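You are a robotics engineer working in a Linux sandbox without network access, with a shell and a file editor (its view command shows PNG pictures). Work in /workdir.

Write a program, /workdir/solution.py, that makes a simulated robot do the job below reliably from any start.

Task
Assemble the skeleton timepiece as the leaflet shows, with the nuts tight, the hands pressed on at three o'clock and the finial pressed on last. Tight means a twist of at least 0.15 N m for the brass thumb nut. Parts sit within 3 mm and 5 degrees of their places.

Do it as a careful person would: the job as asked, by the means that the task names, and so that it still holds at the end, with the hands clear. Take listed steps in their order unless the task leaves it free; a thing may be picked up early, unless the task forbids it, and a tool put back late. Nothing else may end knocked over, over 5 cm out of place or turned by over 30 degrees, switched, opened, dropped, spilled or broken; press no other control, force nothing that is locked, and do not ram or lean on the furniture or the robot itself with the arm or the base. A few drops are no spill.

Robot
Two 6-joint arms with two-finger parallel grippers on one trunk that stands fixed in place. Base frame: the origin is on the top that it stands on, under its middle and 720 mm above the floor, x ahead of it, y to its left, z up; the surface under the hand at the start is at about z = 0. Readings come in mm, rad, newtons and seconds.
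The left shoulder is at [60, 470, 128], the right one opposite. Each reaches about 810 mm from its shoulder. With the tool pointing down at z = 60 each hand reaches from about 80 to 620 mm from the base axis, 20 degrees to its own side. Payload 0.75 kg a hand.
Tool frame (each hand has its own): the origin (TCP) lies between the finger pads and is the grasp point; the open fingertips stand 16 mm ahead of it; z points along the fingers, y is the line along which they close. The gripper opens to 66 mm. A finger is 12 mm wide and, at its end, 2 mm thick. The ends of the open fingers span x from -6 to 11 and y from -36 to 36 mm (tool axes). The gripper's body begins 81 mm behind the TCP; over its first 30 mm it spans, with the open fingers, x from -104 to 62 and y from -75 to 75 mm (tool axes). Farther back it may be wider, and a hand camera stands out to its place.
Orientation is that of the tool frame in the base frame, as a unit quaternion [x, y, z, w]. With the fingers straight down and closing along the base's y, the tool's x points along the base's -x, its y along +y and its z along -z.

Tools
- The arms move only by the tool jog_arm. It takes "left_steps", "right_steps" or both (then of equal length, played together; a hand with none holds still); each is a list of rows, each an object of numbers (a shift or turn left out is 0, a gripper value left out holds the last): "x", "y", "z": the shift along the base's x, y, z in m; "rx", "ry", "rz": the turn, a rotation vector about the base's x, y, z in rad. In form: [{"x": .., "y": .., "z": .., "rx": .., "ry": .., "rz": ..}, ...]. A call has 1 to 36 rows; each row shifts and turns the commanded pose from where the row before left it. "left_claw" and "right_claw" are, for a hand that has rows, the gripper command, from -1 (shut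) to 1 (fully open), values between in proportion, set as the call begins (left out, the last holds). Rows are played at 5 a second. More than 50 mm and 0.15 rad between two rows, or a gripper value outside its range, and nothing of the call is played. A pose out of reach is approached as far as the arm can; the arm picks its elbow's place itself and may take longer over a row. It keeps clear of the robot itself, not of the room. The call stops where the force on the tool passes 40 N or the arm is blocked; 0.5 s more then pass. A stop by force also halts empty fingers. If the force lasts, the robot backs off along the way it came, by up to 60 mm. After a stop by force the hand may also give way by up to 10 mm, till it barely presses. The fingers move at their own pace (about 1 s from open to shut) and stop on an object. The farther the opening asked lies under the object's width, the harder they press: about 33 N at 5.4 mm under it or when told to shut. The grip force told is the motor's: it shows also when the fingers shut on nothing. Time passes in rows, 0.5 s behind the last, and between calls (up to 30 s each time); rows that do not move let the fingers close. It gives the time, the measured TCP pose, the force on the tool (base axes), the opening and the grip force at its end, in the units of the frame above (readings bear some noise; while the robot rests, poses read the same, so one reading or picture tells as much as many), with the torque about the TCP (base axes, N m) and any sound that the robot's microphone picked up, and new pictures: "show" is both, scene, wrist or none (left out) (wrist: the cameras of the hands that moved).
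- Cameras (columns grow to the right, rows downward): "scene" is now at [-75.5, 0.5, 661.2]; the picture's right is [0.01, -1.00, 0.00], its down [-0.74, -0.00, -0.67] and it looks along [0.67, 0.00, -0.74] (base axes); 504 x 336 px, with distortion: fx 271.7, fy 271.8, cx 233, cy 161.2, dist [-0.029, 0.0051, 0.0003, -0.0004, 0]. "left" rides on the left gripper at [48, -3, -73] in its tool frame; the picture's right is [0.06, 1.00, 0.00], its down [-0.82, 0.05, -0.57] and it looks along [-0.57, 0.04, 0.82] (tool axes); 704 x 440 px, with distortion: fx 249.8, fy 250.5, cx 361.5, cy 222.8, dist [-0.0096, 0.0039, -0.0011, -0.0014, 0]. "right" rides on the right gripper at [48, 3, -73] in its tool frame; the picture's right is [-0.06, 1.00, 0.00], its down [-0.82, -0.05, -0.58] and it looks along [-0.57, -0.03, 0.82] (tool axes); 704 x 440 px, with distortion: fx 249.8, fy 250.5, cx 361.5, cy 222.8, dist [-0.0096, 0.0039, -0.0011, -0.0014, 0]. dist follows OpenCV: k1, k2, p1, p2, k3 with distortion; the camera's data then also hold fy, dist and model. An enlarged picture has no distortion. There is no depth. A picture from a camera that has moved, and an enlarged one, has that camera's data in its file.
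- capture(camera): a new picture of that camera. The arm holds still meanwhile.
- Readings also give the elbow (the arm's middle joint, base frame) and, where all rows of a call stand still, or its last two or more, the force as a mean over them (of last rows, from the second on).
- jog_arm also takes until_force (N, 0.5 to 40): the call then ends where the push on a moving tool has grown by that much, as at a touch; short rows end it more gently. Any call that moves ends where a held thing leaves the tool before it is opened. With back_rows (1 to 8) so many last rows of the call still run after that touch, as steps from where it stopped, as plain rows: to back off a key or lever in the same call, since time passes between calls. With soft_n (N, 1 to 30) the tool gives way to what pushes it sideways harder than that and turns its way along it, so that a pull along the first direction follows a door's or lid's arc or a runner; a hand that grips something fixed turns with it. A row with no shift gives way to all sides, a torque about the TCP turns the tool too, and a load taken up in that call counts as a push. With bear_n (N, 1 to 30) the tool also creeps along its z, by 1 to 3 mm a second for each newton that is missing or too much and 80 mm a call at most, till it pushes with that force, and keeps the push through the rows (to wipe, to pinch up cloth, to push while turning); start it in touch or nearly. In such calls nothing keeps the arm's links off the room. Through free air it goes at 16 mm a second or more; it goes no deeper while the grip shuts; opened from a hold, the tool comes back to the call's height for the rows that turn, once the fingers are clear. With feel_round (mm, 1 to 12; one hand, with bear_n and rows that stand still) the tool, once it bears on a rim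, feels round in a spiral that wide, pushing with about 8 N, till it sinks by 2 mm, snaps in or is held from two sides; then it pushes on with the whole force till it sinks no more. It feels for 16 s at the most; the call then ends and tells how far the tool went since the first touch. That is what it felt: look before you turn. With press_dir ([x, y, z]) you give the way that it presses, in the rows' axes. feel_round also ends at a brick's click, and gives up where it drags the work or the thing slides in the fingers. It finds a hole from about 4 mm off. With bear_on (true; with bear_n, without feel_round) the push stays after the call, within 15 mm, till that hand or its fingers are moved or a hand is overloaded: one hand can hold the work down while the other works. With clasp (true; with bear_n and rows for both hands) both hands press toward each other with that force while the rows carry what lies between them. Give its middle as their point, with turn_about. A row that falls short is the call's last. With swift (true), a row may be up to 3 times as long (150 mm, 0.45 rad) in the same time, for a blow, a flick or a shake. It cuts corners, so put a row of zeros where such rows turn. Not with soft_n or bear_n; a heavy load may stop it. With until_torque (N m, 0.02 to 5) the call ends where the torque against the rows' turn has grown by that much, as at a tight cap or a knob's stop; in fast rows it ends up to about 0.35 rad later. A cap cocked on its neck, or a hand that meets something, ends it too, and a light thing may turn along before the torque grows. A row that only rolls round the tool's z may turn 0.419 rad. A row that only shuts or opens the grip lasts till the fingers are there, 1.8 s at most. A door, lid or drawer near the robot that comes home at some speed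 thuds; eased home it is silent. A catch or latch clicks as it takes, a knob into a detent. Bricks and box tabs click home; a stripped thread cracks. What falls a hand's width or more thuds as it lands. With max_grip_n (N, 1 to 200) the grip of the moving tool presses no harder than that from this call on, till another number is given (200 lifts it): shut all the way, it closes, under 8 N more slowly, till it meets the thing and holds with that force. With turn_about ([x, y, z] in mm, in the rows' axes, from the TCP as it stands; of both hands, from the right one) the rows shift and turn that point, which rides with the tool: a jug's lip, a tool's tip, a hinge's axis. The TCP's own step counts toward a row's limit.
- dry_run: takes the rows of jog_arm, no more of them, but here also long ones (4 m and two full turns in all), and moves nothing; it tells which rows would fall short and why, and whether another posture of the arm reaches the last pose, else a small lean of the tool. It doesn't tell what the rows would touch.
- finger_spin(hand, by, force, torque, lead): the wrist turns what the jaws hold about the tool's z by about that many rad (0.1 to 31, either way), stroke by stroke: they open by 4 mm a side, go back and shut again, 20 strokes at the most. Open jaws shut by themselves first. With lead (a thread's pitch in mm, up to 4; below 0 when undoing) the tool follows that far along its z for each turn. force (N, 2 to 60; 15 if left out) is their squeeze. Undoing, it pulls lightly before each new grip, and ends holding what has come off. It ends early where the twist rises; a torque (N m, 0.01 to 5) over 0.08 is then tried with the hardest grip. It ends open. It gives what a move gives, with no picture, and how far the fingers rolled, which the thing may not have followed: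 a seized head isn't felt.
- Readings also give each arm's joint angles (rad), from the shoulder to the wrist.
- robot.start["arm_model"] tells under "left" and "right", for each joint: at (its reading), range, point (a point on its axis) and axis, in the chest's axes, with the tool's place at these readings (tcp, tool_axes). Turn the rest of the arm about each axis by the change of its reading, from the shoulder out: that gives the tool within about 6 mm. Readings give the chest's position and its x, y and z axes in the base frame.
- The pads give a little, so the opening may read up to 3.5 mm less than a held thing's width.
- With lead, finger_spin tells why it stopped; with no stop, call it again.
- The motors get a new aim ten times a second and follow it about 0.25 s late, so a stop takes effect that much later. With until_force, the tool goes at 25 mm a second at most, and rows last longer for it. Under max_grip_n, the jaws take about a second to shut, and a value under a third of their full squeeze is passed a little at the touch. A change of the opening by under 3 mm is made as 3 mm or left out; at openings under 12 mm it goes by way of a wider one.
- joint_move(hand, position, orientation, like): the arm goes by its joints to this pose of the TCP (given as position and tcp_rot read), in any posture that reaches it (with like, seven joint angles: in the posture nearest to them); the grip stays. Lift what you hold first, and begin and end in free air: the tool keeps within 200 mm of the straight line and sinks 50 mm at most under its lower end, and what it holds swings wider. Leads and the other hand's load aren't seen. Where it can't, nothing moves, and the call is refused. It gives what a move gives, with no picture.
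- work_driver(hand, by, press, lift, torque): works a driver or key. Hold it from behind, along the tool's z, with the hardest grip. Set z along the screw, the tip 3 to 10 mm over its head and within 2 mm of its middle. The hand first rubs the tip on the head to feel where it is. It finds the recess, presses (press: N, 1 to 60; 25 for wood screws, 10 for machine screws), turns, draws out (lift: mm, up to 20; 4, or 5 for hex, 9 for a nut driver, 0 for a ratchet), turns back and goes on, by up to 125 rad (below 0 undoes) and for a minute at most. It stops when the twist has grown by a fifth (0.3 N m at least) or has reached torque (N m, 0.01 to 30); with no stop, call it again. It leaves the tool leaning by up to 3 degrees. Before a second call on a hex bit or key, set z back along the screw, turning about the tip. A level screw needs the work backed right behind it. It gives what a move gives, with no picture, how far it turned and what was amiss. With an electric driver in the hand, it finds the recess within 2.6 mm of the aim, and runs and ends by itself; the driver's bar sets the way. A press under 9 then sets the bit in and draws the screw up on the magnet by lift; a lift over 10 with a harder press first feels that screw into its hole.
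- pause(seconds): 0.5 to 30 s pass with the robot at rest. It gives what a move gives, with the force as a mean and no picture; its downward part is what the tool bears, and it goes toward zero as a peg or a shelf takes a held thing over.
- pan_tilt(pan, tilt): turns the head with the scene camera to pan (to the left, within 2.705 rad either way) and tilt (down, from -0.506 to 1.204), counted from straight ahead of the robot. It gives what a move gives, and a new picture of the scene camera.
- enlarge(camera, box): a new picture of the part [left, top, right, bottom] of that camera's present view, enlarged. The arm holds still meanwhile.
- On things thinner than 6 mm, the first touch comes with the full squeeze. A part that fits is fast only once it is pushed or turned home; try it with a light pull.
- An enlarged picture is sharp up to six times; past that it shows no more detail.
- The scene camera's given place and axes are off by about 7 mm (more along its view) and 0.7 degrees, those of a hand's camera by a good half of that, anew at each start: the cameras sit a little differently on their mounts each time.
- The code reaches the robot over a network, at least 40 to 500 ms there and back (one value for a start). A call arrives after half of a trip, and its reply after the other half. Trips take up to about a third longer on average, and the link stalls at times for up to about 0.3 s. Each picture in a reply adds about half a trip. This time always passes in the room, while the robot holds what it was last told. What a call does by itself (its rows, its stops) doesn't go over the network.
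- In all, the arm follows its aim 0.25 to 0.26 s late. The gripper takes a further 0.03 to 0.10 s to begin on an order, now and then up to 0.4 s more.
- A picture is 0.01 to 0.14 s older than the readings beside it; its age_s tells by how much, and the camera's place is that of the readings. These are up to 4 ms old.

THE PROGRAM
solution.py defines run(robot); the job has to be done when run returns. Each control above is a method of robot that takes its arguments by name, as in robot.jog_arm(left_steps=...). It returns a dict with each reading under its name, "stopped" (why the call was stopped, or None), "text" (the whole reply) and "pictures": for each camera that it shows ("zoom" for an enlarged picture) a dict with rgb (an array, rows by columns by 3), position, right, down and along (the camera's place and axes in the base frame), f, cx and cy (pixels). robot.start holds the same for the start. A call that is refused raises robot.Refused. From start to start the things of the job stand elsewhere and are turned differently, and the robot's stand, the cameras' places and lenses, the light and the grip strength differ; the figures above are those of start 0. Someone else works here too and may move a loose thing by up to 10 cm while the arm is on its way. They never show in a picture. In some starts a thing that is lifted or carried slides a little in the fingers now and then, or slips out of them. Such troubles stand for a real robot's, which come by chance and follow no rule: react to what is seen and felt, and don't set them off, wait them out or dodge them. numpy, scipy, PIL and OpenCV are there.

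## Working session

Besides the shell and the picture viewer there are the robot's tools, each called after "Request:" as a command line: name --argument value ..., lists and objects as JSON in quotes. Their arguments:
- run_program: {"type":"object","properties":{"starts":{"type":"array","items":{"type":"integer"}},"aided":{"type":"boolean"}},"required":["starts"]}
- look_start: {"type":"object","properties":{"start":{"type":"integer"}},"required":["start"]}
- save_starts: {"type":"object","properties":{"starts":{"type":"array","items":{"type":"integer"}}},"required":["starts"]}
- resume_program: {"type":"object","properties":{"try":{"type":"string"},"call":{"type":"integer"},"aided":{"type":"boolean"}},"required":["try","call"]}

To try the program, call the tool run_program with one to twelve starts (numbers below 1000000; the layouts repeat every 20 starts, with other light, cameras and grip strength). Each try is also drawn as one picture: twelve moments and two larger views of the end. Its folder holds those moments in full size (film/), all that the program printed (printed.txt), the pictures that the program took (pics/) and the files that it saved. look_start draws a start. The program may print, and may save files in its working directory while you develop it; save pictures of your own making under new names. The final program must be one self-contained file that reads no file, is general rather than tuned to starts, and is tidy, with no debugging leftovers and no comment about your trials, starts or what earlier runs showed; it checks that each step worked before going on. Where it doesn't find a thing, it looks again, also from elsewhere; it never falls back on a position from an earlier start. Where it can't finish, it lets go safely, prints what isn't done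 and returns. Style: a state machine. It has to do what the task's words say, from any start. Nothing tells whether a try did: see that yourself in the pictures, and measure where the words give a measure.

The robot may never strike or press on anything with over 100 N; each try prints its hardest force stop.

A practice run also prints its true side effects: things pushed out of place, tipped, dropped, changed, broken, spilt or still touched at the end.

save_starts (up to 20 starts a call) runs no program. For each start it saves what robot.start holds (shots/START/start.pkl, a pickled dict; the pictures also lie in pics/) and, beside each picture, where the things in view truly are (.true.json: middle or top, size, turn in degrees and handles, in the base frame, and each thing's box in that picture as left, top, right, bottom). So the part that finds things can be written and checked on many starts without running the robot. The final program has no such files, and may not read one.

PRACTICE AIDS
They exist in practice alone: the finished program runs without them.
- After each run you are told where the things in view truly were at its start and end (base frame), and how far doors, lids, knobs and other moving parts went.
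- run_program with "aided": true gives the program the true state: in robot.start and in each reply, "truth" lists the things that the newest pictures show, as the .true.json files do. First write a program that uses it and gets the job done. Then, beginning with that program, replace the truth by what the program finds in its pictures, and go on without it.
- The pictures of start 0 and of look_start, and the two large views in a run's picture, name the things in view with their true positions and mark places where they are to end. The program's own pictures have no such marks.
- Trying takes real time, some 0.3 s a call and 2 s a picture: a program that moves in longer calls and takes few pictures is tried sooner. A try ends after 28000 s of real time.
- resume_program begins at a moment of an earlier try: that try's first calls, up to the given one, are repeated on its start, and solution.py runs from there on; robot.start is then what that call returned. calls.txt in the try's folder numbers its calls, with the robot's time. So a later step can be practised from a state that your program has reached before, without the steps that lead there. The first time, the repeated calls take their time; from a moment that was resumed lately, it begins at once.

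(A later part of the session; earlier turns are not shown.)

```bash
cd /workdir && cat src/d_parts.py src/i_grasp.py
```

```text
# ------------------------------------------------------------------- parts
# A part's frame has its origin in the middle of its foot and z up its bore.

class Kind:
    """A kind of part: its shape, and the bands (radius, from z, to z) where fingers may hold it.

    It is `keyed` if it matters which way it points. `plainness` tells how readily its edges
    are met in pictures, `vividness` how well its colours usually stand out. `balance` is the
    height of its centre of mass, if that is not about half way up.
    """

    def __init__(self, name, solids, bands=(), keyed=False, reversible=False, plainness=1.0, vividness=0.55, balance=None):
        self.name, self.solids, self.bands = name, solids, bands
        self.keyed, self.reversible, self.plainness, self.vividness = keyed, reversible, plainness, vividness
        self.corners = np.vstack([solid.corners() for solid in solids])
        self.core = np.vstack([solid.corners() for solid in solids if type(solid) is Round] or [self.corners])
        self.height = self.corners[:, 2].max()
        self.centre = EZ * (self.height + self.corners[:, 2].min()) / 2
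        self.balance = self.centre if balance is None else EZ * balance
        self.radius = np.linalg.norm(self.corners - self.centre, axis=1).max()
        self.sprawling = any(np.hypot(*self.corners.T[:2]).max() > 1.5 * band[0] for band in bands)
        self.lumps = [solid.corners() for solid in solids] if self.radius > 100 else [self.corners]
        self.painted = [(solid, solid.corners()) for solid in solids if solid.colour is not None]

    def distance(self, X):
        return np.minimum.reduce([solid.distance(X) for solid in self.solids])

    def ways_to_lay(self):
        """Tilts at which the part may be let go on a level, each with the tilt at which it comes to rest, and its fall."""
        degrees = np.arange(181)
        height = -(np.c_[np.sin(rad(degrees)), 0 * degrees, np.cos(rad(degrees))] @ (self.core - self.balance).T).min(1)
        near = np.clip(degrees[:, None] + np.arange(-3, 4), 0, 180)
        rest = near[degrees, height[near].argmin(1)]
        for _ in range(6):
            rest = rest[rest]
        return [(rad(i), rad(rest[i]), height[i] - height[rest[i]]) for i in degrees
                if rest[i] == i or i % 15 == 0 and i - 8 > rest[i] == rest[min(i + 10, 180)]]


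class Thing:
    """A part, or the plate, with its best known pose."""

    def __init__(self, kind, T):
        self.kind, self.T, self.mounted = kind, T, False

    @property
    def middle(self):
        return apply(self.T, self.kind.centre)


def arbor(z):
    """The steel tube of a wheel, split where its disc sits."""
    return [Round(STEEL, 0, z, 5.75, bore=2.5, edges="bwi"), Round(STEEL, z, 44, 5.75, bore=2.5, edges="twi")]


def wheel(name, colour, top, tips, roots, inner, plainness=1.0):
    disc = [Round(None, top - 2, top, tips, bore=inner, edges="tb"),
            Round(None, top - 2, top, roots, bore=inner, edges="t"),
            Round(colour, top - 2, top, (tips + roots) / 2 - 0.3, bore=inner, edges="i"),
            Round(STEEL, top - 9, top - 3, 7.5, edges="")]
    return Kind(name, arbor(top - 2) + disc, [(5.75, top, 44), (5.75, 0, top - 9)], plainness=plainness, balance=11 + top / 2)


def pointer(name, half_width, shoulder, length):
    blade = [(5.5, -half_width), (shoulder, -half_width), (length, 0), (shoulder, half_width), (5.5, half_width)]
    return Kind(name, [Slab(DARK, 0, 1.5, blade, 1), Round(DARK, 0, 10, 6.2, bore=2.5)], [(6.2, 0, 10)], keyed=True, plainness=0.9)


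def anchor_arms():
    pieces = [(5, -2.2), (16.4, 10.9), (15.4, 14.9), (3.3, -0.1)], [(16.4, 10.9), (19.6, 18.4), (15.4, 19.4), (15.4, 14.9)]
    pieces += tuple([(-x, y) for x, y in piece[::-1]] for piece in pieces)
    return [Slab(DARK, 27.9, 31.7, piece) for piece in pieces]


def disc_mark(z, r, at=(0, 0)):
    return Round(DARK, z - 0.1, z + 0.01, r, edges="t", at=at)


BARREL = Kind("mainspring barrel", [Round(BRASS, 0, 12, 25, bore=2.5, edges="bwi"), Round(BRASS, 12, 14, 28.8, edges=""),
                                    Round(None, 12, 14, 29.8, edges="tb"), Round(None, 12, 14.01, 27.8, edges="t"),
                                    arbor(14)[1]], [(5.75, 14, 44), (25, 0, 12)], plainness=1.1, vividness=0.75, balance=9)
CENTRE = wheel("center wheel", BRASS, 19, 26.8, 24.8, 22)
THIRD = wheel("third wheel", BRASS, 23, 22.8, 20.8, 18)
FOURTH = wheel("fourth wheel", BRASS, 27, 19.8, 17.8, 15)
ESCAPE = wheel("escape wheel", STEEL, 31, 14.2, 12.2, 10, 0.87)
ANCHOR = Kind("pallet anchor", arbor(28) + anchor_arms(), [(5.75, 32, 44), (5.75, 0, 28)], keyed=True, vividness=0.33)
STEM = Kind("bell stem", [Round(DARK, 0, 50, 8, bore=3.5)], [(8, 0, 50)], reversible=True, vividness=0.38)
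PILLAR = Kind("brass pillar", [Round(BRASS, 0, 4, 9, bore=3.5), Round(BRASS, 4, 41, 7, edges="w"),
                               Round(BRASS, 41, 45, 9, bore=3.5)], [(7, 5, 40)], reversible=True, plainness=0.9)
BELL = Kind("steel bell", [Round(None, 0, 8, 26, edges="bw"), Round(STEEL, 8, 14, 24, 22, edges=""),
                           Round(STEEL, 14, 19.9, 22, 10, edges=""), disc_mark(20, 3.7)], [(26, 0, 8)],
            plainness=1.15, vividness=0.8)
BRIDGE = Kind("bridge bar", [Slab(BRASS, 0, 8, rectangle(10, 124), 3)]
              + [Hole(DARK, 0, 8, r, at=(0, y)) for r, y in ((3.4, 112), (3.1, 32), (3.4, -112))], [(10, 0, 8)], keyed=True)
NUT = Kind("brass thumb nut", [Round(BRASS, 0, 4, 7, bore=3.35, edges="bwi"), Round(None, 3.9, 4, 7, edges="t"),
                               Round(BRASS, 4, 13, 11, bore=3.35, edges=""), Round(BRASS, 12.9, 13, 11, bore=3.35, edges="i"),
                               Round(None, 4, 13, 11.5, bore=3.35, edges="tbw"),
                               Round(None, 4, 13, 11, bore=3.35, edges="t")], [(11.5, 4, 13)], plainness=1.2, vividness=0.6)
DIAL = Kind("clock face", [Round(None, 0, 4, 6, edges=""), Round(BRASS, 4, 13, 28),
                           Round(STEEL, 13, 13.4, 27.05, edges="t"), disc_mark(13.4, 2.96)], [(28, 4, 13)], keyed=True, vividness=0.7)
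HOUR = pointer("hour hand", 2.5, 11.9, 16.9)
MINUTE = pointer("minute hand", 1.5, 18.2, 26.2)
FINIAL = Kind("finial", [Round(BRASS, 0, 8.5, 6.55, bore=2.5, edges="bwi"), Round(BRASS, 8.5, 11, 6.55, 6.02, edges="tw"),
                         Round(BRASS, 11, 12.4, 6.02, 3.5, edges="w"), Round(BRASS, 12.4, 13, 3.5, 1, edges="")], [(6.5, 0, 9)],
              plainness=0.88)

# The plate's frame has its origin in the middle of the brass sheet, on top. Its pins stand in a row along y.
ROW = -22
BELL_STUD = (38, -50)
STUDS = [(ROW, 118), (ROW, -106), BELL_STUD]
TALL_PIN = (ROW, 38)
STUD_TOP, PIN_TOP, TALL_PIN_TOP = 62.7, 40, 90
MAT, TABLE, PLATE_LEVEL = 10, 0, 36


def pin(at, top):
    return [Round(STEEL, 0, top - 2, 2, edges="bw", at=at), Round(STEEL, top - 2, top, 2, 0.9, edges="tw", at=at)]


def stud(at):
    return [Round(STEEL, 0, 52, 3, edges="bw", at=at), Round(STEEL, 52, STUD_TOP - 0.6, 3, edges="w", at=at),
            Round(STEEL, STUD_TOP - 0.6, STUD_TOP, 3, 2.4, edges="t", at=at)]


PLATE_BODY = [Slab(BRASS, -22, -5, rectangle(72.2, 134.4), 8), Slab(BRASS, -1.4, 0, rectangle(65.05, 127.55), 4)]
PLATE_POSTS = sum([pin((ROW, y), PIN_TOP) for y in (75, 4, -26, -53, -80)] + [stud(at) for at in STUDS],
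                  pin(TALL_PIN, TALL_PIN_TOP))
PLATE = Kind("plate", PLATE_BODY + PLATE_POSTS, keyed=True)
KINDS = [BARREL, CENTRE, THIRD, FOURTH, ESCAPE, ANCHOR, STEM, PILLAR, BELL, NUT, DIAL, HOUR, MINUTE, FINIAL]


class Step:
    """One step of the leaflet: which part goes on which post, how high it sits, and which way it points."""

    def __init__(self, kind, post, top, height, yaw=0, fixing="SEAT", mouth=0, bore=(0, 0)):
        self.kind, self.fixing = kind, fixing
        self.tip = np.array([*post, top], float)
        self.mouth = np.array([*bore, mouth], float)
        self.seat = pose([*post, height], rot(EZ * rad(yaw))) @ pose([-bore[0], -bore[1], 0])
        self.travel = top - height - mouth
        self.bite = 1.9 if kind in (NUT, FINIAL) else 3.5


LEAFLET = [
    Step(BARREL, (ROW, 75), PIN_TOP, 0),
    Step(CENTRE, TALL_PIN, TALL_PIN_TOP, 0),
    Step(THIRD, (ROW, 4), PIN_TOP, 0),
    Step(FOURTH, (ROW, -26), PIN_TOP, 0),
    Step(ESCAPE, (ROW, -53), PIN_TOP, 0),
    Step(ANCHOR, (ROW, -80), PIN_TOP, 0),
    Step(STEM, BELL_STUD, STUD_TOP, 0),
    *[Step(PILLAR, post, STUD_TOP, 0) for post in STUDS[:2]],
    Step(BELL, BELL_STUD, STUD_TOP, 33, mouth=17),
    Step(BRIDGE, TALL_PIN, TALL_PIN_TOP, 45, bore=(0, 32)),
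    *[Step(NUT, post, STUD_TOP, 53, fixing="SCREW") for post in STUDS],
    Step(DIAL, TALL_PIN, TALL_PIN_TOP, 49, mouth=4),
    Step(HOUR, TALL_PIN, TALL_PIN_TOP, 63, yaw=-90, fixing="PRESS"),
    Step(MINUTE, TALL_PIN, TALL_PIN_TOP, 73, fixing="PRESS"),
    Step(FINIAL, TALL_PIN, TALL_PIN_TOP, 83, fixing="PRESS"),
]
BRIDGE_END = Step(BRIDGE, STUDS[1], STUD_TOP, 45, bore=(0, -112))


# ------------------------------------------------------------ grasp planning

PAD = TIP - 4 * EZ
SPINS = np.array([turn(EZ * a) for a in rad(np.arange(0, 360, 11.25))])
# Round parts lie in the fingers like octagons: they stay as they are only at every fourth spin.
UNSTEADINESS = np.tile([12, 7, 0, 7], 8)
NEVER = 1000.0


class Hold:
    """A way of holding a part: the tool's pose in the part's frame, closing along y."""

    def __init__(self, kind, band, pitch, height, aside=0):
        radius, low, high = band
        self.kind, self.pitch, self.width = kind, pitch, 2 * radius
        self.opening, self.least = min(OPEN, self.width + 13), 0.92 * self.width - 3.5
        self.T = pose(EZ * height, tool_axes(0, pitch)) @ pose(-PAD - aside * EX)
        x, _, z = apply(inv(self.T), np.outer(np.arange(low + 0.25, high, 0.5), EZ)).T
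        back = TIP[2] - z
        self.contact = 0.5 * ((back > 1) & (back < 24) & (x > -1 - 0.35 * back) & (x < 6 + 0.2 * back)).sum()
        self.cost = 12 * np.exp(-self.contact / 4) + 1.5 * abs(aside)

    @cached_property
    def spin_costs(self):
        """What it costs, for each of the SPINS, that the fingers come near the rest of the part or may turn it."""
        kind = self.kind
        if kind is BRIDGE:
            return np.where(SPINS[:, 1, 0] < -0.999, 0, NEVER)
        others = [solid for solid in kind.solids if isinstance(solid, Slab) or solid.r0 > self.width / 2 + 0.6]
        fingers = np.vstack([hand_points(self.width)[0], hand_points(self.opening)[0]])
        X = placed((SPINS if kind.keyed else SPINS[:1]) @ self.T, fingers)
        gap = np.minimum.reduce([solid.distance(X).min(-1) for solid in others] + [np.full(len(X), 9)])
        return np.where(gap < 1, NEVER, np.maximum(3.5 - gap, 0) ** 2) + UNSTEADINESS * kind.keyed


@lru_cache(None)
def holds(kind, upright):
    """The ways of holding a kind of part. One that is tiny or tipped over may also be held near the fingers' edge."""
    found = []
    for band in kind.bands[:1] if upright else kind.bands:
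        radius, low, high = band
        heights = np.linspace(low + 1, high - 1, int(np.clip((high - low) / 2.2, 4, 7 if upright else 5)))
        asides = (0, -2.2, 2.2) if kind.height < 15 and radius < 7 or not upright else (0,)
        found += [Hold(kind, band, *way) for way in product(rad(np.arange(-170, 181, 10)), heights, asides)]
    return [hold for hold in found if hold.contact >= 3 and hold.spin_costs.min() < NEVER]


def pose_costs(arm, scene, poses, opening, lift, without):
    """How awkward and how cramped each pose of the tool is, coming down to it from `lift` mm above."""
    costs = np.full(len(poses), NEVER)
    lean = np.arccos(-np.clip(poses[:, 2, 2], -1, 1))
    leeway = np.minimum(arm.leeway(poses), arm.leeway(raised(poses, lift)))
    able = np.flatnonzero((lean < rad(62)) & (leeway > 0.08))
    if len(able):
        X, room = hand_points(opening)
        hand = placed(poses[able], X)
        tips = np.concatenate([hand[:, :36] + EZ * z for z in (10, 22, 36)], axis=1)
        gaps = np.minimum((scene.distances(hand, without) - room).min(2), scene.distances(tips, without).min(2))
        sure, possible = 0.25 * np.maximum(6 - gaps, 0) ** 2 + 8 * np.maximum(1 - gaps, 0)
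        costs[able] = (sure + np.minimum(possible, 28) + 4 * lean[able] ** 2 + 30 * np.maximum(0.35 - leeway[able], 0) ** 2
                       + 0.15 * np.abs(arm.joints(poses[able])[:, 5]) + 0.02 * arm.crowding(poses[able]) ** 2)
    return costs


class Move:
    """A planned move of one part: the tool's pose in the part's frame, and where the part is to go."""

    def __init__(self, cost, arm, part, hold=None, flip=None, grip=None, goal=None):
        self.cost, self.arm, self.part, self.hold, self.flip, self.grip, self.goal = cost, arm, part, hold, flip, grip, goal
        self.final = False


class Planner:
    """Finds the best way for one arm to take up a part and to put it down elsewhere."""

    def __init__(self, arm, scene, part, T):
        self.arm, self.scene, self.part = arm, scene, part
        self.picks, kind = [], part.kind
        flips = [np.eye(4)] + [pose(2 * kind.centre, rot(EX * np.pi))] * kind.reversible
        for hold in holds(kind, bool(T[2, 2] > 0.94 or kind.reversible and T[2, 2] < -0.94)):
            for flip in flips:
                poses = T @ flip @ SPINS @ hold.T
                if poses[:, 2, 2].min() < -0.45:
                    costs = hold.cost + hold.spin_costs + 25 * poses[:, 2, 1] ** 2 * (abs(T[2, 2]) < 0.5)
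                    for tried in scene.tried_grips:
                        costs += 30 * np.exp(-((poses - tried)[:, :3] ** 2).sum(1) @ [1.5, 1.5, 1.5, 1 / 600])
                    able = costs < NEVER
                    costs[able] += pose_costs(arm, scene, poses[able], hold.opening, 60, part)
                    if costs.min() < NEVER:
                        self.picks.append((hold, flip, costs))
        self.picks.sort(key=lambda pick: pick[2].min())

    def best(self, goals, lift, keyed, spin_costs=0, limit=NEVER):
        """The best move to one of these poses of the part, if it costs less than a limit; if keyed, goal k goes with spin k."""
        best = Move(NEVER, self.arm, self.part)
        for hold, flip, picks in self.picks:
            if picks.min() >= min(best.cost, limit):
                break
            picks = picks + spin_costs
            puts = pose_costs(self.arm, self.scene, goals @ hold.T, min(OPEN, hold.width + 8), lift, self.part)
            i, j = ((picks + puts).argmin(),) * 2 if keyed else (picks.argmin(), puts.argmin())
            if picks[i] + puts[j] < best.cost:
                best = Move(picks[i] + puts[j], self.arm, self.part, hold, flip, SPINS[i] @ hold.T, goals[j] @ inv(SPINS[i]))
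        return best

    def to_seat(self, step):
        """A clock hand is held with its pointer toward the camera, where the fingers don't hide it."""
        facing = -SPINS[:, 0, 0]
        unseen = np.where(facing > 0.6, 16 * (1 - facing), NEVER) * (step.kind in (HOUR, MINUTE))
        move = self.best(self.scene.plate.T @ step.seat @ SPINS, step.travel + step.mouth[2] + 20, step.kind.keyed, unseen)
        move.final = True
        return move


def lying(kind, place, tilt):
    """The poses, one for each of the SPINS, in which a part rests on a place at a tilt about its y."""
    R = rot(EY * tilt)
    return pose(place) @ SPINS @ pose(EZ * -((kind.core - kind.centre) @ R[2]).min() - R @ kind.centre, R)


def cheapest(moves):
    return min(moves, key=lambda move: move.cost)


def plan_move(arms, scene, part, step, relays):
    """The best move for a part: to its seat, or to a free place from where that is easier.

    There it is stood upright if possible, else turned part of the way. Each relay so far makes another less welcome.
    """
    kind, planners = part.kind, [Planner(arm, scene, part, part.T) for arm in arms]
    best = cheapest(planner.to_seat(step) for planner in planners)
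    if best.cost < 14 or kind is BRIDGE:
        return best
    places, total = scene.free_places(part), best.cost - 8 - 3 * relays
    goals = [lying(kind, place, 0)[0] @ turn(rotvec(scene.plate.T @ step.seat)) @ SPINS for place in places]
    moves = [cheapest(planner.best(poses, 30, keyed, 0, total) for planner in planners) for poses in goals for keyed in {False, kind.keyed}]
    for move in sorted(moves, key=lambda move: move.cost):
        if move.cost < total - 2:
            onward = min(Planner(arm, scene, part, move.goal).to_seat(step).cost for arm in arms)
            if move.cost + onward < total:
                best, total = move, move.cost + onward
    now = np.arccos(abs(part.T[2, 2]) if kind.reversible else np.clip(part.T[2, 2], -1, 1))
    for (tilt, rest, fall), way in product(kind.ways_to_lay(), (1, -1)):
        extra = 22 + 10 * rest + 1.2 * fall + (15 + 20 * relays) * (rest > now - 0.4)
        if 0 < tilt < now + 0.4 and places and extra < total - 8:
            goals, up = np.concatenate([lying(kind, place, way * tilt)[::2] for place in places]), rot(EY * way * tilt)[2]
            sticking_out = (kind.core @ up).min() - (kind.corners @ SPINS[:, :3, :3] @ up).min(1)
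            move = cheapest(planner.best(goals, 30, False, 8 * np.maximum(sticking_out - 1, 0), total - extra) for planner in planners)
            if move.cost + extra < total:
                best, total = move, move.cost + extra
    return best
```

```bash
cd /workdir && cat src/c_picture.py src/g_plate.py
```

```text
# ---------------------------------------------------------------- pictures

class Picture:
    """A picture with its lens and the best known pose of its camera."""

    def __init__(self, data, camera):
        self.rgb = np.asarray(data["rgb"])
        self.camera = camera
        self.f = np.array([data["f"], data.get("fy", data["f"])], float)
        self.centre = np.array([data["cx"], data["cy"]], float)
        self.dist = data.get("dist")
        self.size = np.array(self.rgb.shape[1::-1])
        self.blocked = np.zeros(self.rgb.shape[:2], np.uint8)
        self.slopes = {}

    @cached_property
    def tone(self):
        return cv2.GaussianBlur(np.sqrt(self.rgb.astype(np.float32) + 12) * 20, (0, 0), 0.9)

    @property
    def eye(self):
        return self.camera[:3, 3]

    def project(self, X):
        X = (np.asarray(X, float) - self.eye) @ self.camera[:3, :3]
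        depth = np.maximum(X[..., 2], 1.0)
        x, y = X[..., 0] / depth, X[..., 1] / depth
        if self.dist is not None:
            k1, k2, p1, p2 = self.dist[:4]
            r = np.minimum(x * x + y * y, 4.0)
            k = 1 + k1 * r + k2 * r * r
            x, y = x * k + 2 * p1 * x * y + p2 * (r + 2 * x * x), y * k + p1 * (r + 2 * y * y) + 2 * p2 * x * y
        return np.stack([x, y], -1) * self.f + self.centre

    def rays(self, uv):
        xy = (np.atleast_2d(uv).astype(float) - self.centre) / self.f
        if self.dist is not None:
            xy = cv2.undistortPoints(xy[:, None], np.eye(3), np.array(self.dist, float))[:, 0]
        return unit(np.c_[xy, np.ones(len(xy))] @ self.camera[:3, :3].T)

    def on_level(self, uv, z):
        rays = self.rays(uv)
        return self.eye + rays * ((z - self.eye[2]) / np.minimum(rays[:, 2], -0.05))[:, None]

    def scale(self, point):
        """Pixels per mm at a point."""
        return self.f[0] / max((point - self.eye) @ self.camera[:3, 2], 10.0)

    def shows(self, uv, border=3):
        inside = ((uv > border) & (uv < self.size - 1 - border)).all(-1)
        index = np.clip(np.round(uv), 0, self.size - 1).astype(int)
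        return inside & (self.blocked[index[..., 1], index[..., 0]] == 0)

    def covers(self, corners, point, margin):
        """Whether a point is seen within so many mm of a convex body."""
        hull = cv2.convexHull(self.project(corners).astype(np.float32))
        return cv2.pointPolygonTest(hull, tuple(self.project(point)), True) > -margin * self.scale(point)

    def block(self, corners):
        """Leaves out the part of the picture that a convex body covers."""
        hull = cv2.convexHull(np.clip(self.project(corners), -2e4, 2e4).astype(np.int32))
        cv2.fillConvexPoly(self.blocked, hull, 1)

    def sample(self, image, uv):
        uv = uv.astype(np.float32)
        return cv2.remap(image, uv[..., 0], uv[..., 1], cv2.INTER_LINEAR, borderMode=cv2.BORDER_REPLICATE)

    def slope(self, step):
        """Edge directions (as doubled angles, saturating with contrast) at 1 / step of the size."""
        if step not in self.slopes:
            small = cv2.GaussianBlur(self.tone, (0, 0), 0.6 * step)[::step, ::step]
            gx, gy = (cv2.Sobel(small, cv2.CV_32F, i, 1 - i, scale=0.125) for i in (1, 0))
            c, s = (gx * gx - gy * gy).sum(2), 2 * (gx * gy).sum(2)
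            power = np.hypot(c, s) + 1e-6
            gain = (self.blocked[::step, ::step] == 0) / (np.sqrt(power) * (np.sqrt(power) + 5))
            self.slopes[step] = np.dstack([c * gain, s * gain]).astype(np.float32)
        return self.slopes[step]

    def nearest_edges(self, uv, normals, reach):
        """For each point, the offset along its normal to the likeliest edge, and that edge's strength."""
        k = np.arange(-reach - 1.5, reach + 1.51, 0.5)
        line = uv[:, None] + k[None, :, None] * normals[:, None]
        side = 1.2 * normals[:, None, ::-1] * [-1, 1]
        before, middle, after = (self.sample(self.tone, line + o * side) for o in (-1, 0, 1))
        profile = (before + middle + after) / 3
        g = np.linalg.norm(profile[:, 2:] - profile[:, :-2], axis=2)
        askew = np.linalg.norm(after - before, axis=2)[:, 2:-2] / 2.4
        k, inner = k[2:-2], g[:, 1:-1]
        peak = (inner >= g[:, :-2]) & (inner >= g[:, 2:]) & (askew < 0.8 * inner)
        merit = np.where(peak, inner / (inner + 12) * np.exp(-0.5 * (k / (0.7 * reach)) ** 2), 0)
        i, j = np.arange(len(uv)), merit.argmax(1)
        a, b, c = g[i, j], g[i, j + 1], g[i, j + 2]
        offset = k[j] + np.clip(0.25 * (a - c) / np.minimum(a - 2 * b + c, -1e-6), -0.3, 0.3)
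        return offset, np.where(merit[i, j] > 0, b, 0)


class Outline:
    """The edges that a shape at pose T should show in one picture."""

    def __init__(self, picture, solids, T, screens=()):
        X, tangents, firm = visible_edges(solids, T, picture.eye)
        X, tangents = apply(T, X), tangents @ T[:3, :3].T
        uv = picture.project(X)
        seen = picture.shows(uv)
        for other, where in screens:
            seen[seen] = ~hidden(other, where, X[seen], picture.eye, 0.8)
        self.X, self.uv, self.firm = X[seen], uv[seen], firm[seen]
        along = unit(picture.project(self.X + 0.05 * tangents[seen]) - self.uv)
        self.normals = along[:, ::-1] * [-1, 1]
        self.picture = picture

    def best_shift(self, reach, step):
        """The shift in pixels, within reach, that lays the outline on edges, and how well it does."""
        if len(self.uv) < 8:
            return np.zeros(2), -1.0
        field = self.picture.slope(step)
        n = int(np.ceil(reach / step))
        field = cv2.copyMakeBorder(field, n + 1, n + 1, n + 1, n + 1, cv2.BORDER_CONSTANT)
        doubled = np.c_[self.normals[:, 0] ** 2 - self.normals[:, 1] ** 2, 2 * self.normals.prod(1)].astype(np.float32)
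        total = np.zeros((2 * n + 1, 2 * n + 1), np.float32)
        for (u, v), d in zip(np.round(self.uv / step).astype(int) + 1, doubled):
            total += field[v:v + 2 * n + 1, u:u + 2 * n + 1] @ d
        v, u = np.unravel_index(total.argmax(), total.shape)
        return (np.array([u, v]) - n) * float(step), float(total[v, u]) / (len(self.uv) + 10)

    def measure(self, reach, pivot):
        """Offsets to the picture's edges (pixels), their weights, and their rates under a twist."""
        picture = self.picture
        if len(self.uv) == 0:
            return np.zeros(0), np.zeros(0), np.zeros((0, 6))
        offset, strength = picture.nearest_edges(self.uv, self.normals, reach)
        weight = np.where(strength > 2.5, strength / (strength + 6), 0)
        rate = np.stack([((picture.project(self.X + 0.01 * e) - self.uv) * self.normals).sum(1) * 100
                         for e in (EX, EY, EZ)], 1)
        return offset, weight, np.c_[cross(self.X - pivot, rate), rate]


class Fit:
    """A shape's pose as fitted to edges, the share of its outline that met one, and its information matrix."""

    def __init__(self, T, support, information, pivot, count):
        self.T, self.support, self.information, self.pivot, self.count = T, support, information, pivot, count


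def stiffness(turns, shifts, axes=np.eye(3)):
    """The information matrix of a prior with these deviations about and along the given axes."""
    frame = np.kron(np.eye(2), axes)
    return frame @ np.diag(1 / np.r_[np.ones(3) * turns, np.ones(3) * shifts] ** 2) @ frame.T


def fit_edges(pictures, solids, T, centre, prior, reaches, screens=(), expected=None):
    """Refines the pose T of a shape so that its edges lie on those in the pictures.

    `centre` is the point of the shape that it turns about, `prior` holds it near the
    pose `expected`, and `reaches` lists how far edges are sought in each round (pixels).
    """
    expected = T if expected is None else expected
    for reach in reaches:
        pivot = apply(T, centre)
        outlines = [Outline(picture, solids, T, screens) for picture in pictures]
        offset, weight, J = (np.concatenate(m) for m in zip(*[outline.measure(reach, pivot) for outline in outlines]))
        error = np.r_[rotvec(T[:3, :3] @ expected[:3, :3].T), pivot - apply(expected, centre)]
        twist = np.zeros(6)
        for spread in (max(reach / 2, 0.8), max(reach / 4, 0.6), max(reach / 6, 0.5)):
            w = weight / (1 + ((J @ twist - offset) / spread) ** 2) ** 2 / (1 + spread ** 2)
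            information = J.T @ (J * w[:, None])
            twist = np.linalg.solve(information + prior, J.T @ (w * offset) - prior @ error)
        T = moved(T, twist, pivot)
    met = (weight > 0) * np.exp(-0.5 * (J @ twist - offset) ** 2)
    due = np.where(np.concatenate([outline.firm for outline in outlines]), 1, 0.35)
    return Fit(T, float(met @ due / (due @ due + 5)), information, apply(T, centre), len(offset))


def seek_edges(picture, solids, guesses, centre, prior, reach, screens=(), keep=3, expected=None, enough=0.7):
    """Slides each guessed pose across the view by up to `reach` mm, and refines the best few.

    A fit with less than `enough` support is tried again a little nearer and farther.
    """
    scale = picture.scale(apply(guesses[0], centre))
    step = int(np.clip(round(0.35 * scale), 1, 4))
    ranked = []
    for T in guesses:
        shift, merit = Outline(picture, solids, T, screens).best_shift(reach * scale, step)
        point = apply(T, centre)
        ray = picture.rays(picture.project(point) + shift)[0]
        ranked.append((merit, pose(picture.eye + ray * np.linalg.norm(point - picture.eye) - point) @ T))
    ranked.sort(key=lambda item: -item[0])
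    reaches = (2 + 1.5 * step, 2 + step, 3, 2, 2)
    fits = [fit_edges([picture], solids, T, centre, prior, reaches, screens, expected) for _, T in ranked[:keep]]
    best = max(fits, key=lambda fit: fit.support)
    if best.support >= enough:
        return best
    guesses = [pose((best.pivot - picture.eye) * share) @ best.T for share in (-0.036, -0.024, -0.012, 0.012, 0.024, 0.036)]
    other = seek_edges(picture, solids, guesses, centre, prior, 1.5, screens, 3, expected, 0)
    return other if other.support > best.support + 0.05 else best


# ------------------------------------------------- the plate and calibration

PLATE_MARKS = PLATE_BODY[1:] + PLATE_POSTS


def seek_plate(picture, mat, shape, near, reach):
    """Looks for the plate in a wide picture, within reach of a pose; gives its fit or None."""
    plan, T = Plan(picture, mat, near[:3, 3], reach + 190, 0.35), near
    for reach, step in (reach, 0.12), (20, 0.03):
        area, T = max((plan.match(PLATE, T @ turn(EZ * k * step), reach) for k in range(-4, 5)), key=lambda m: m[0])
    if area < 9000:
        return None
    scale = picture.scale(T[:3, 3])
    reaches = np.round(np.array([12, 12, 9, 6, 4, 3]) * scale) + 1
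    fit = fit_edges([picture], PLATE_BODY[:1], T, np.zeros(3), stiffness(0.05, 15), reaches)
    guesses = [fit.T @ pose(shift) for shift in np.vstack([np.zeros(3), 5 * np.eye(3), -5 * np.eye(3)])]
    fit = max((fit_edges([picture], PLATE_BODY[:1] + shape, T, np.zeros(3), stiffness(0.05, 10), (6, 5, 4, 3, 3, 2)) for T in guesses),
              key=lambda fit: fit.support)
    return fit if fit.support > 0.6 else None


class Tracker:
    """Follows the plate, with what is mounted on it, through one arm's pictures taken near one post."""

    def __init__(self, arm, shape, T, tip):
        self.arm, self.shape, self.T, self.tip = arm, shape, T, tip
        self.doubt, self.tool = np.linalg.inv(stiffness(0.02, 4)), None

    def update(self, picture, screens):
        tool = self.arm.tool()
        gone = 0 if self.tool is None else np.linalg.norm((tool - self.tool)[:3, 3]) + 60 * np.linalg.norm(rotvec(tool @ inv(self.tool)))
        doubt = self.doubt + np.linalg.inv(stiffness(0.004, 0.5 + 0.025 * gone))
        reach = min(3 * np.sqrt(doubt.diagonal()[3:].max()), 12)
        away = unit(apply(self.T, self.tip) - picture.eye)
        guesses = [pose(away * depth) @ self.T for depth in (np.arange(-7, 8, 3.5) if reach > 6 else [0])]
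        fit = seek_edges(picture, self.shape, guesses, self.tip, np.linalg.inv(doubt), reach, screens, 3, self.T)
        trace('plate', fit.support, fit.count, apply(fit.T, self.tip) - apply(self.T, self.tip), np.degrees(rotvec(fit.T))) if fit.support < 0.6 or np.abs(apply(fit.T, self.tip) - apply(self.T, self.tip)).max() > 0.8 else 0; mark((PLATE, fit.T))  #dev
        if fit.support > 0.42:
            self.T, self.tool, self.doubt = fit.T, tool, np.linalg.inv(np.linalg.inv(doubt) + fit.information / 3)
        return fit.support > 0.42


class Calibration:
    """Learns the arms' errors and the plate's place from views of the plate (a Kalman filter)."""

    def __init__(self, arms):
        self.arms = arms
        self.x = np.zeros(3 + 12 * len(arms))
        self.P = np.diag(np.r_[500, 500, 1, np.tile([0.03, 0.02, 0.02, 0.05, 0.03, 0.05] + [0.007] * 3 + [1.2] * 3, len(arms))] ** 2)

    @staticmethod
    def plate_at(x):
        return pose([x[0], x[1], PLATE_LEVEL], rot(EZ * x[2]))

    def forget_plate(self):
        self.P[:3], self.P[:, :3] = 0, 0
        self.P[:3, :3] = np.diag([500.0, 500, 1]) ** 2

    def share(self, arm):
        first = 3 + 12 * self.arms.index(arm)
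        return slice(first, first + 12)

    def learn(self, arm, fit):
        """Takes in a fit of the plate in the arm's latest picture; gives the plate's pose."""
        seen, pivot, own = inv(arm.camera()) @ fit.T, apply(inv(fit.T), fit.pivot), self.share(arm)

        def misfit(x):
            T, plate = arm.camera(x[own]) @ seen, self.plate_at(x)
            return np.r_[rotvec(T[:3, :3] @ plate[:3, :3].T), apply(T, pivot) - apply(plate, pivot)]

        x = self.x
        for _ in range(4):
            r = misfit(x)
            H = np.stack([(misfit(x + 1e-5 * e) - r) / 1e-5 for e in np.eye(len(x))], 1)
            jitter = H[:, own][:, :6] * [0.002, 0.002, 0.002, 0.004, 0.003, 0.008]
            noise = 2 * np.linalg.inv(fit.information + stiffness(1, 300)) + jitter @ jitter.T
            gain = self.P @ H.T @ np.linalg.inv(H @ self.P @ H.T + noise)
            x = self.x - gain @ (r + H @ (self.x - x))
        self.x, self.P = x, self.P - gain @ H @ self.P
        for each in self.arms:
            each.errors = x[self.share(each)]
        return self.plate_at(x)
```

```bash
cd /workdir && cat dev/n2.py dev/tail.py dev/p.sh && ls && ls runs 2>/dev/null | tail -12
```

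```text
import re,sys
for run in sys.argv[1:]:
    print('==',run); seq=[]; tot=0; last=None; h=[]
    def flush():
        global seq
        if seq: print('   wring',' '.join('%d/%.1f'%(round(100*a),b) for a,b,c in seq[:9]),'yaw',seq[0][2],seq[-1][2],'n',len(seq)); seq=[]
    for l in open('/workdir/runs/%s/trace.txt'%run):
        w=l.split()
        y=re.search(r'\], (-?[\d.]+), \d+\)\]',l); y=float(y.group(1)) if y else None
        if w[1]=='wring': seq.append((float(w[2]),float(re.search(r'\] ([\d.]+) \[',l).group(1)),y)); continue
        if w[1] in('stroke','strokes','==') or '!!' in l: flush()
        if w[1]=='==':
            if h: print('   total turns %.2f'%(tot/360),'heights',h[0],h[-1],len(h))
            tot=0; last=None; h=[]
        if w[1]=='strokes': print(' ',l.strip()); n=int(w[-1])
        if w[1]=='stroke' and y is not None:
            h.append(float(w[2])); tot+=(n-1)*11.25 if last is None else (last-y+10)%360-10; last=y
        if 'stopped jog' in l and h: print('   ',w[0],l[l.index('row'):][:60].strip())


# ======================================================= DEV TAIL (not part of the final program)
import pickle as _pk, sys as _sys, time as _time, traceback as _tb
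np.set_printoptions(suppress=True, linewidth=170, precision=2)
_LOG, _CALLS = [], []
STOP, FRAGILE, _MINUTES = map(int, open('/workdir/dev/stop.txt').read().split())
_NAMES = {'hour hand': 'short hour pointer', 'minute hand': 'long minute pointer', 'finial': 'brass finial'}
Job._defaults = dict(faults=[], plate_in_doubt=False, done=0, mishaps=0, searches=0, regrips=0, relays=0)
_state = dict(calls=0, truth=None, t=0, wall=_time.time())


class _Spy:
    def __init__(self, robot):
        self._r = robot; self.start = robot.start; self.Refused = robot.Refused

    def __getattr__(self, name):
        f = getattr(self._r, name)

        def call(**kw):
            if _time.time() - _state['wall'] > 60 * _MINUTES: raise TimeoutError('dev time limit')
            r = f(**kw); _state['calls'] += 1; _state['t'] = r.get('t', _state['t'])
            if r.get('truth'): _state['truth'] = r['truth']
            if r.get('stopped'): trace('!! stopped', name, r['stopped'][:150])
            _state['last'] = r
            if name not in ('enlarge', 'capture'): _CALLS.append((_state['calls'], name, {k: v for k, v in kw.items() if 'steps' not in k}, r.get('text', '')))
            odd = [l for l in r.get('text', '').splitlines() if any(w in l.lower() for w in ('sound', 'click', 'snap', 'thud', 'crack', 'heard'))]
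            if odd: trace('sound', odd, {k: v for k, v in r.items() if 'sound' in k or 'heard' in k})
            return r
        return call


_picture = Arm.picture


def trace(*a):
    line = ' '.join(map(str, ['#%d' % _state['calls']] + ['%.2f' % v if isinstance(v, float) else np.round(v, 1) if isinstance(v, np.ndarray) else v for v in a]))
    open('trace.txt', 'a').write(' '.join(line.split()).replace('[ ', '[') + '\n')


def print(*a):
    import builtins
    trace('!!', *a); builtins.print('#%d' % _state['calls'], *[str(v)[:400] for v in a])


def _tr(name, near=None):
    T = [t for t in _state['truth'] or [] if t['name'] == name and (near is None or np.hypot(*(np.array(t['centre']) - near)[:2]) < 25)]
    return [(t['centre'], t['yaw'], t['tilt']) for t in T]


def mark(*items):
    """Notes shapes to draw on the newest logged picture."""
    _LOG[-1].setdefault('marks', []).extend((k.name, T.copy()) for k, T in items)


def _flush():
    import os
    k = _state.setdefault('file', 0)
    with open('log%02d.pkl' % k, 'ab') as f: _pk.dump(_LOG, f)
    if os.path.getsize('log%02d.pkl' % k) > 30e6: _state['file'] += 1
    _LOG.clear()


def _logged(self, X=None, masked=True):
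    p = _picture(self, X, masked); d = dict(list(_state['last']['pictures'].values())[0])
    d['rgb'] = cv2.imencode('.jpg', d['rgb'], [cv2.IMWRITE_JPEG_QUALITY, 97, cv2.IMWRITE_JPEG_SAMPLING_FACTOR, cv2.IMWRITE_JPEG_SAMPLING_FACTOR_444])[1]; _flush()
    _LOG.append(dict(tag=_sys._getframe(1).f_code.co_name, call=_state['calls'], side=self.side, data=d, camera=p.camera, wide=X is None, q=self.q.copy(), aim=self.aim.copy(),
                     tool=self.tool(), opening=self.opening, mat=self.mat, mount=self.mount, errors=self.errors.copy(), blocked=cv2.imencode('.png', p.blocked)[1], truth=_state['last'].get('truth'), X=X))
    return p


Arm.picture = _logged
_run = run
_BYNAME = {k.name: k for k in KINDS + [BRIDGE, PLATE]}


def _dump(o):
    """Plain-data copy of the job (classes by name), so that it pickles whatever the module is called."""
    memo = {}
    def go(o):
        if id(o) in memo: return memo[id(o)]
        if isinstance(o, Enum): return ('__E', o.name)
        if isinstance(o, Kind): return ('__K', o.name)
        if isinstance(o, Step): return ('__S', LEAFLET.index(o))
        if isinstance(o, (list, tuple)): return type(o)(go(v) for v in o)
        if isinstance(o, dict): return {go(k): go(v) for k, v in o.items()}
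        if type(o).__name__ in globals() and hasattr(o, '__dict__') and globals()[type(o).__name__] is type(o):
            d = memo[id(o)] = {'__class': type(o).__name__}
            d.update({k: go(v) for k, v in o.__dict__.items() if k not in ('robot', 'tone', 'slopes')})
            return d
        return o
    return go(o)


def _undump(o, robot):
    memo = {}
    def go(o):
        if id(o) in memo: return memo[id(o)]
        if isinstance(o, tuple) and len(o) == 2 and isinstance(o[0], str) and o[0] == '__E': return State[o[1]]
        if isinstance(o, tuple) and len(o) == 2 and isinstance(o[0], str) and o[0] in ('__K', '__S'): return _BYNAME[o[1]] if o[0] == '__K' else LEAFLET[o[1]]
        if isinstance(o, (list, tuple)): return type(o)(go(v) for v in o)
        if isinstance(o, dict) and '__class' in o:
            x = memo[id(o)] = object.__new__(globals()[o['__class']])
            x.__dict__.update({k: go(v) for k, v in o.items() if k != '__class'})
            if isinstance(x, Arm): x.robot = robot
            if isinstance(x, Picture): x.slopes = {}
            return x
        if isinstance(o, dict): return {go(k): go(v) for k, v in o.items()}
        return o
    return go(o)


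def _snap(job, tag=''):
    import gzip
    with gzip.open('snap_%d.pkl' % _state['calls'], 'wb', 1) as f: _pk.dump(_dump(job), f)


def _resume(robot, run, call):
    import gzip
    _state['calls'] = call
    return _undump(_pk.load(gzip.open('/workdir/runs/%s/snap_%d.pkl' % (run, call))), robot)


def _snapping(name):
    f = getattr(Job, name, None)
    def g(self):
        _snap(self); _state['state'] = name
        open('snaps.txt', 'a').write('%d %s %s\n' % (_state['calls'], name, getattr(self, 'done', '')))
        return f(self)
    if f: setattr(Job, name, g)


for _n in ('choose', 'align', 'screw', 'press'): _snapping(_n)


def _job(robot):
    """The job and state of the snapshot named in dev/resume.txt."""
    run, call = open('/workdir/dev/resume.txt').read().split()[:2]
    job = Job.__new__(Job); job.__dict__.update(getattr(Job, '_defaults', {})); job.__dict__.update(_resume(robot, run, int(call)).__dict__)
    name = [l.split()[1] for l in open('/workdir/runs/%s/snaps.txt' % run) if l.split()[0] == call][-1]
    for o, d in (job.scene, dict(tried_grips=[])), (job.scout, dict(hunches=[], examined=[], last_seen={})), (job, dict(relays=0)):
        o.__dict__ = {**d, **o.__dict__}
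    if job.handling: job.handling.__dict__ = {**dict(genuine=True, origin=job.handling.part.T), **job.handling.__dict__}; job.handling.hold.kind = job.handling.kind
    for arm in job.scout.arms:
        if arm.side + '_position' in robot.start: arm.note(robot.start)
    return job, State[name.upper()]


def _main(robot):
    if '_experiment' in globals(): return _experiment(robot)
    if robot.start.get('t', 0) > 0.5:
        job, state = _job(robot); job.run(state)
    else: _run(robot)


def run(robot):
    t0 = _state['wall'] = _time.time()
    try:
        _main(_Spy(robot))
    except TimeoutError:
        print('time limit')
    except Exception:
        [print(l) for l in _tb.format_exc().splitlines()[-7:]]
    finally:
        _flush(); _pk.dump(_CALLS, open('calls.pkl', 'wb'))
        print('calls', _state['calls'], 'robot time', _state['t'], 'wall', round(_time.time() - t0), 'cpu', round(_time.process_time()))
#!/bin/bash
awk -v a=$2 -v b=$3 '{n=substr($1,2)+0} n>=a&&n<=b' /workdir/runs/$1/trace.txt | cut -c1-${4:-165}
dev
pics
runs
shots
solution.py
src
start0
view
040_start17
040_start2
040_start4
041_start0
042_start20
042_start23
042_start25
042_start26
042_start27
042_start28
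042_start29
042_start31
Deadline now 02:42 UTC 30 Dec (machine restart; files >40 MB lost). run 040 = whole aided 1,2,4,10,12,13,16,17
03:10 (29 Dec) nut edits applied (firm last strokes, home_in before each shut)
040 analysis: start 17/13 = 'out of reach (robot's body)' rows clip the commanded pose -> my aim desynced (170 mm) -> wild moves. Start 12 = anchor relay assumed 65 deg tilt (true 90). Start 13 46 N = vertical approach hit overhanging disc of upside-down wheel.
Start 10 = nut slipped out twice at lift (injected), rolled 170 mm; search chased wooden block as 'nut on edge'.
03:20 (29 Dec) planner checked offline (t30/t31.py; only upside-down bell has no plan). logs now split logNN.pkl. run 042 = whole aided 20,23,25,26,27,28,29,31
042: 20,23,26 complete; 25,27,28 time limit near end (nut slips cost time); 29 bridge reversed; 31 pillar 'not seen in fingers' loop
```

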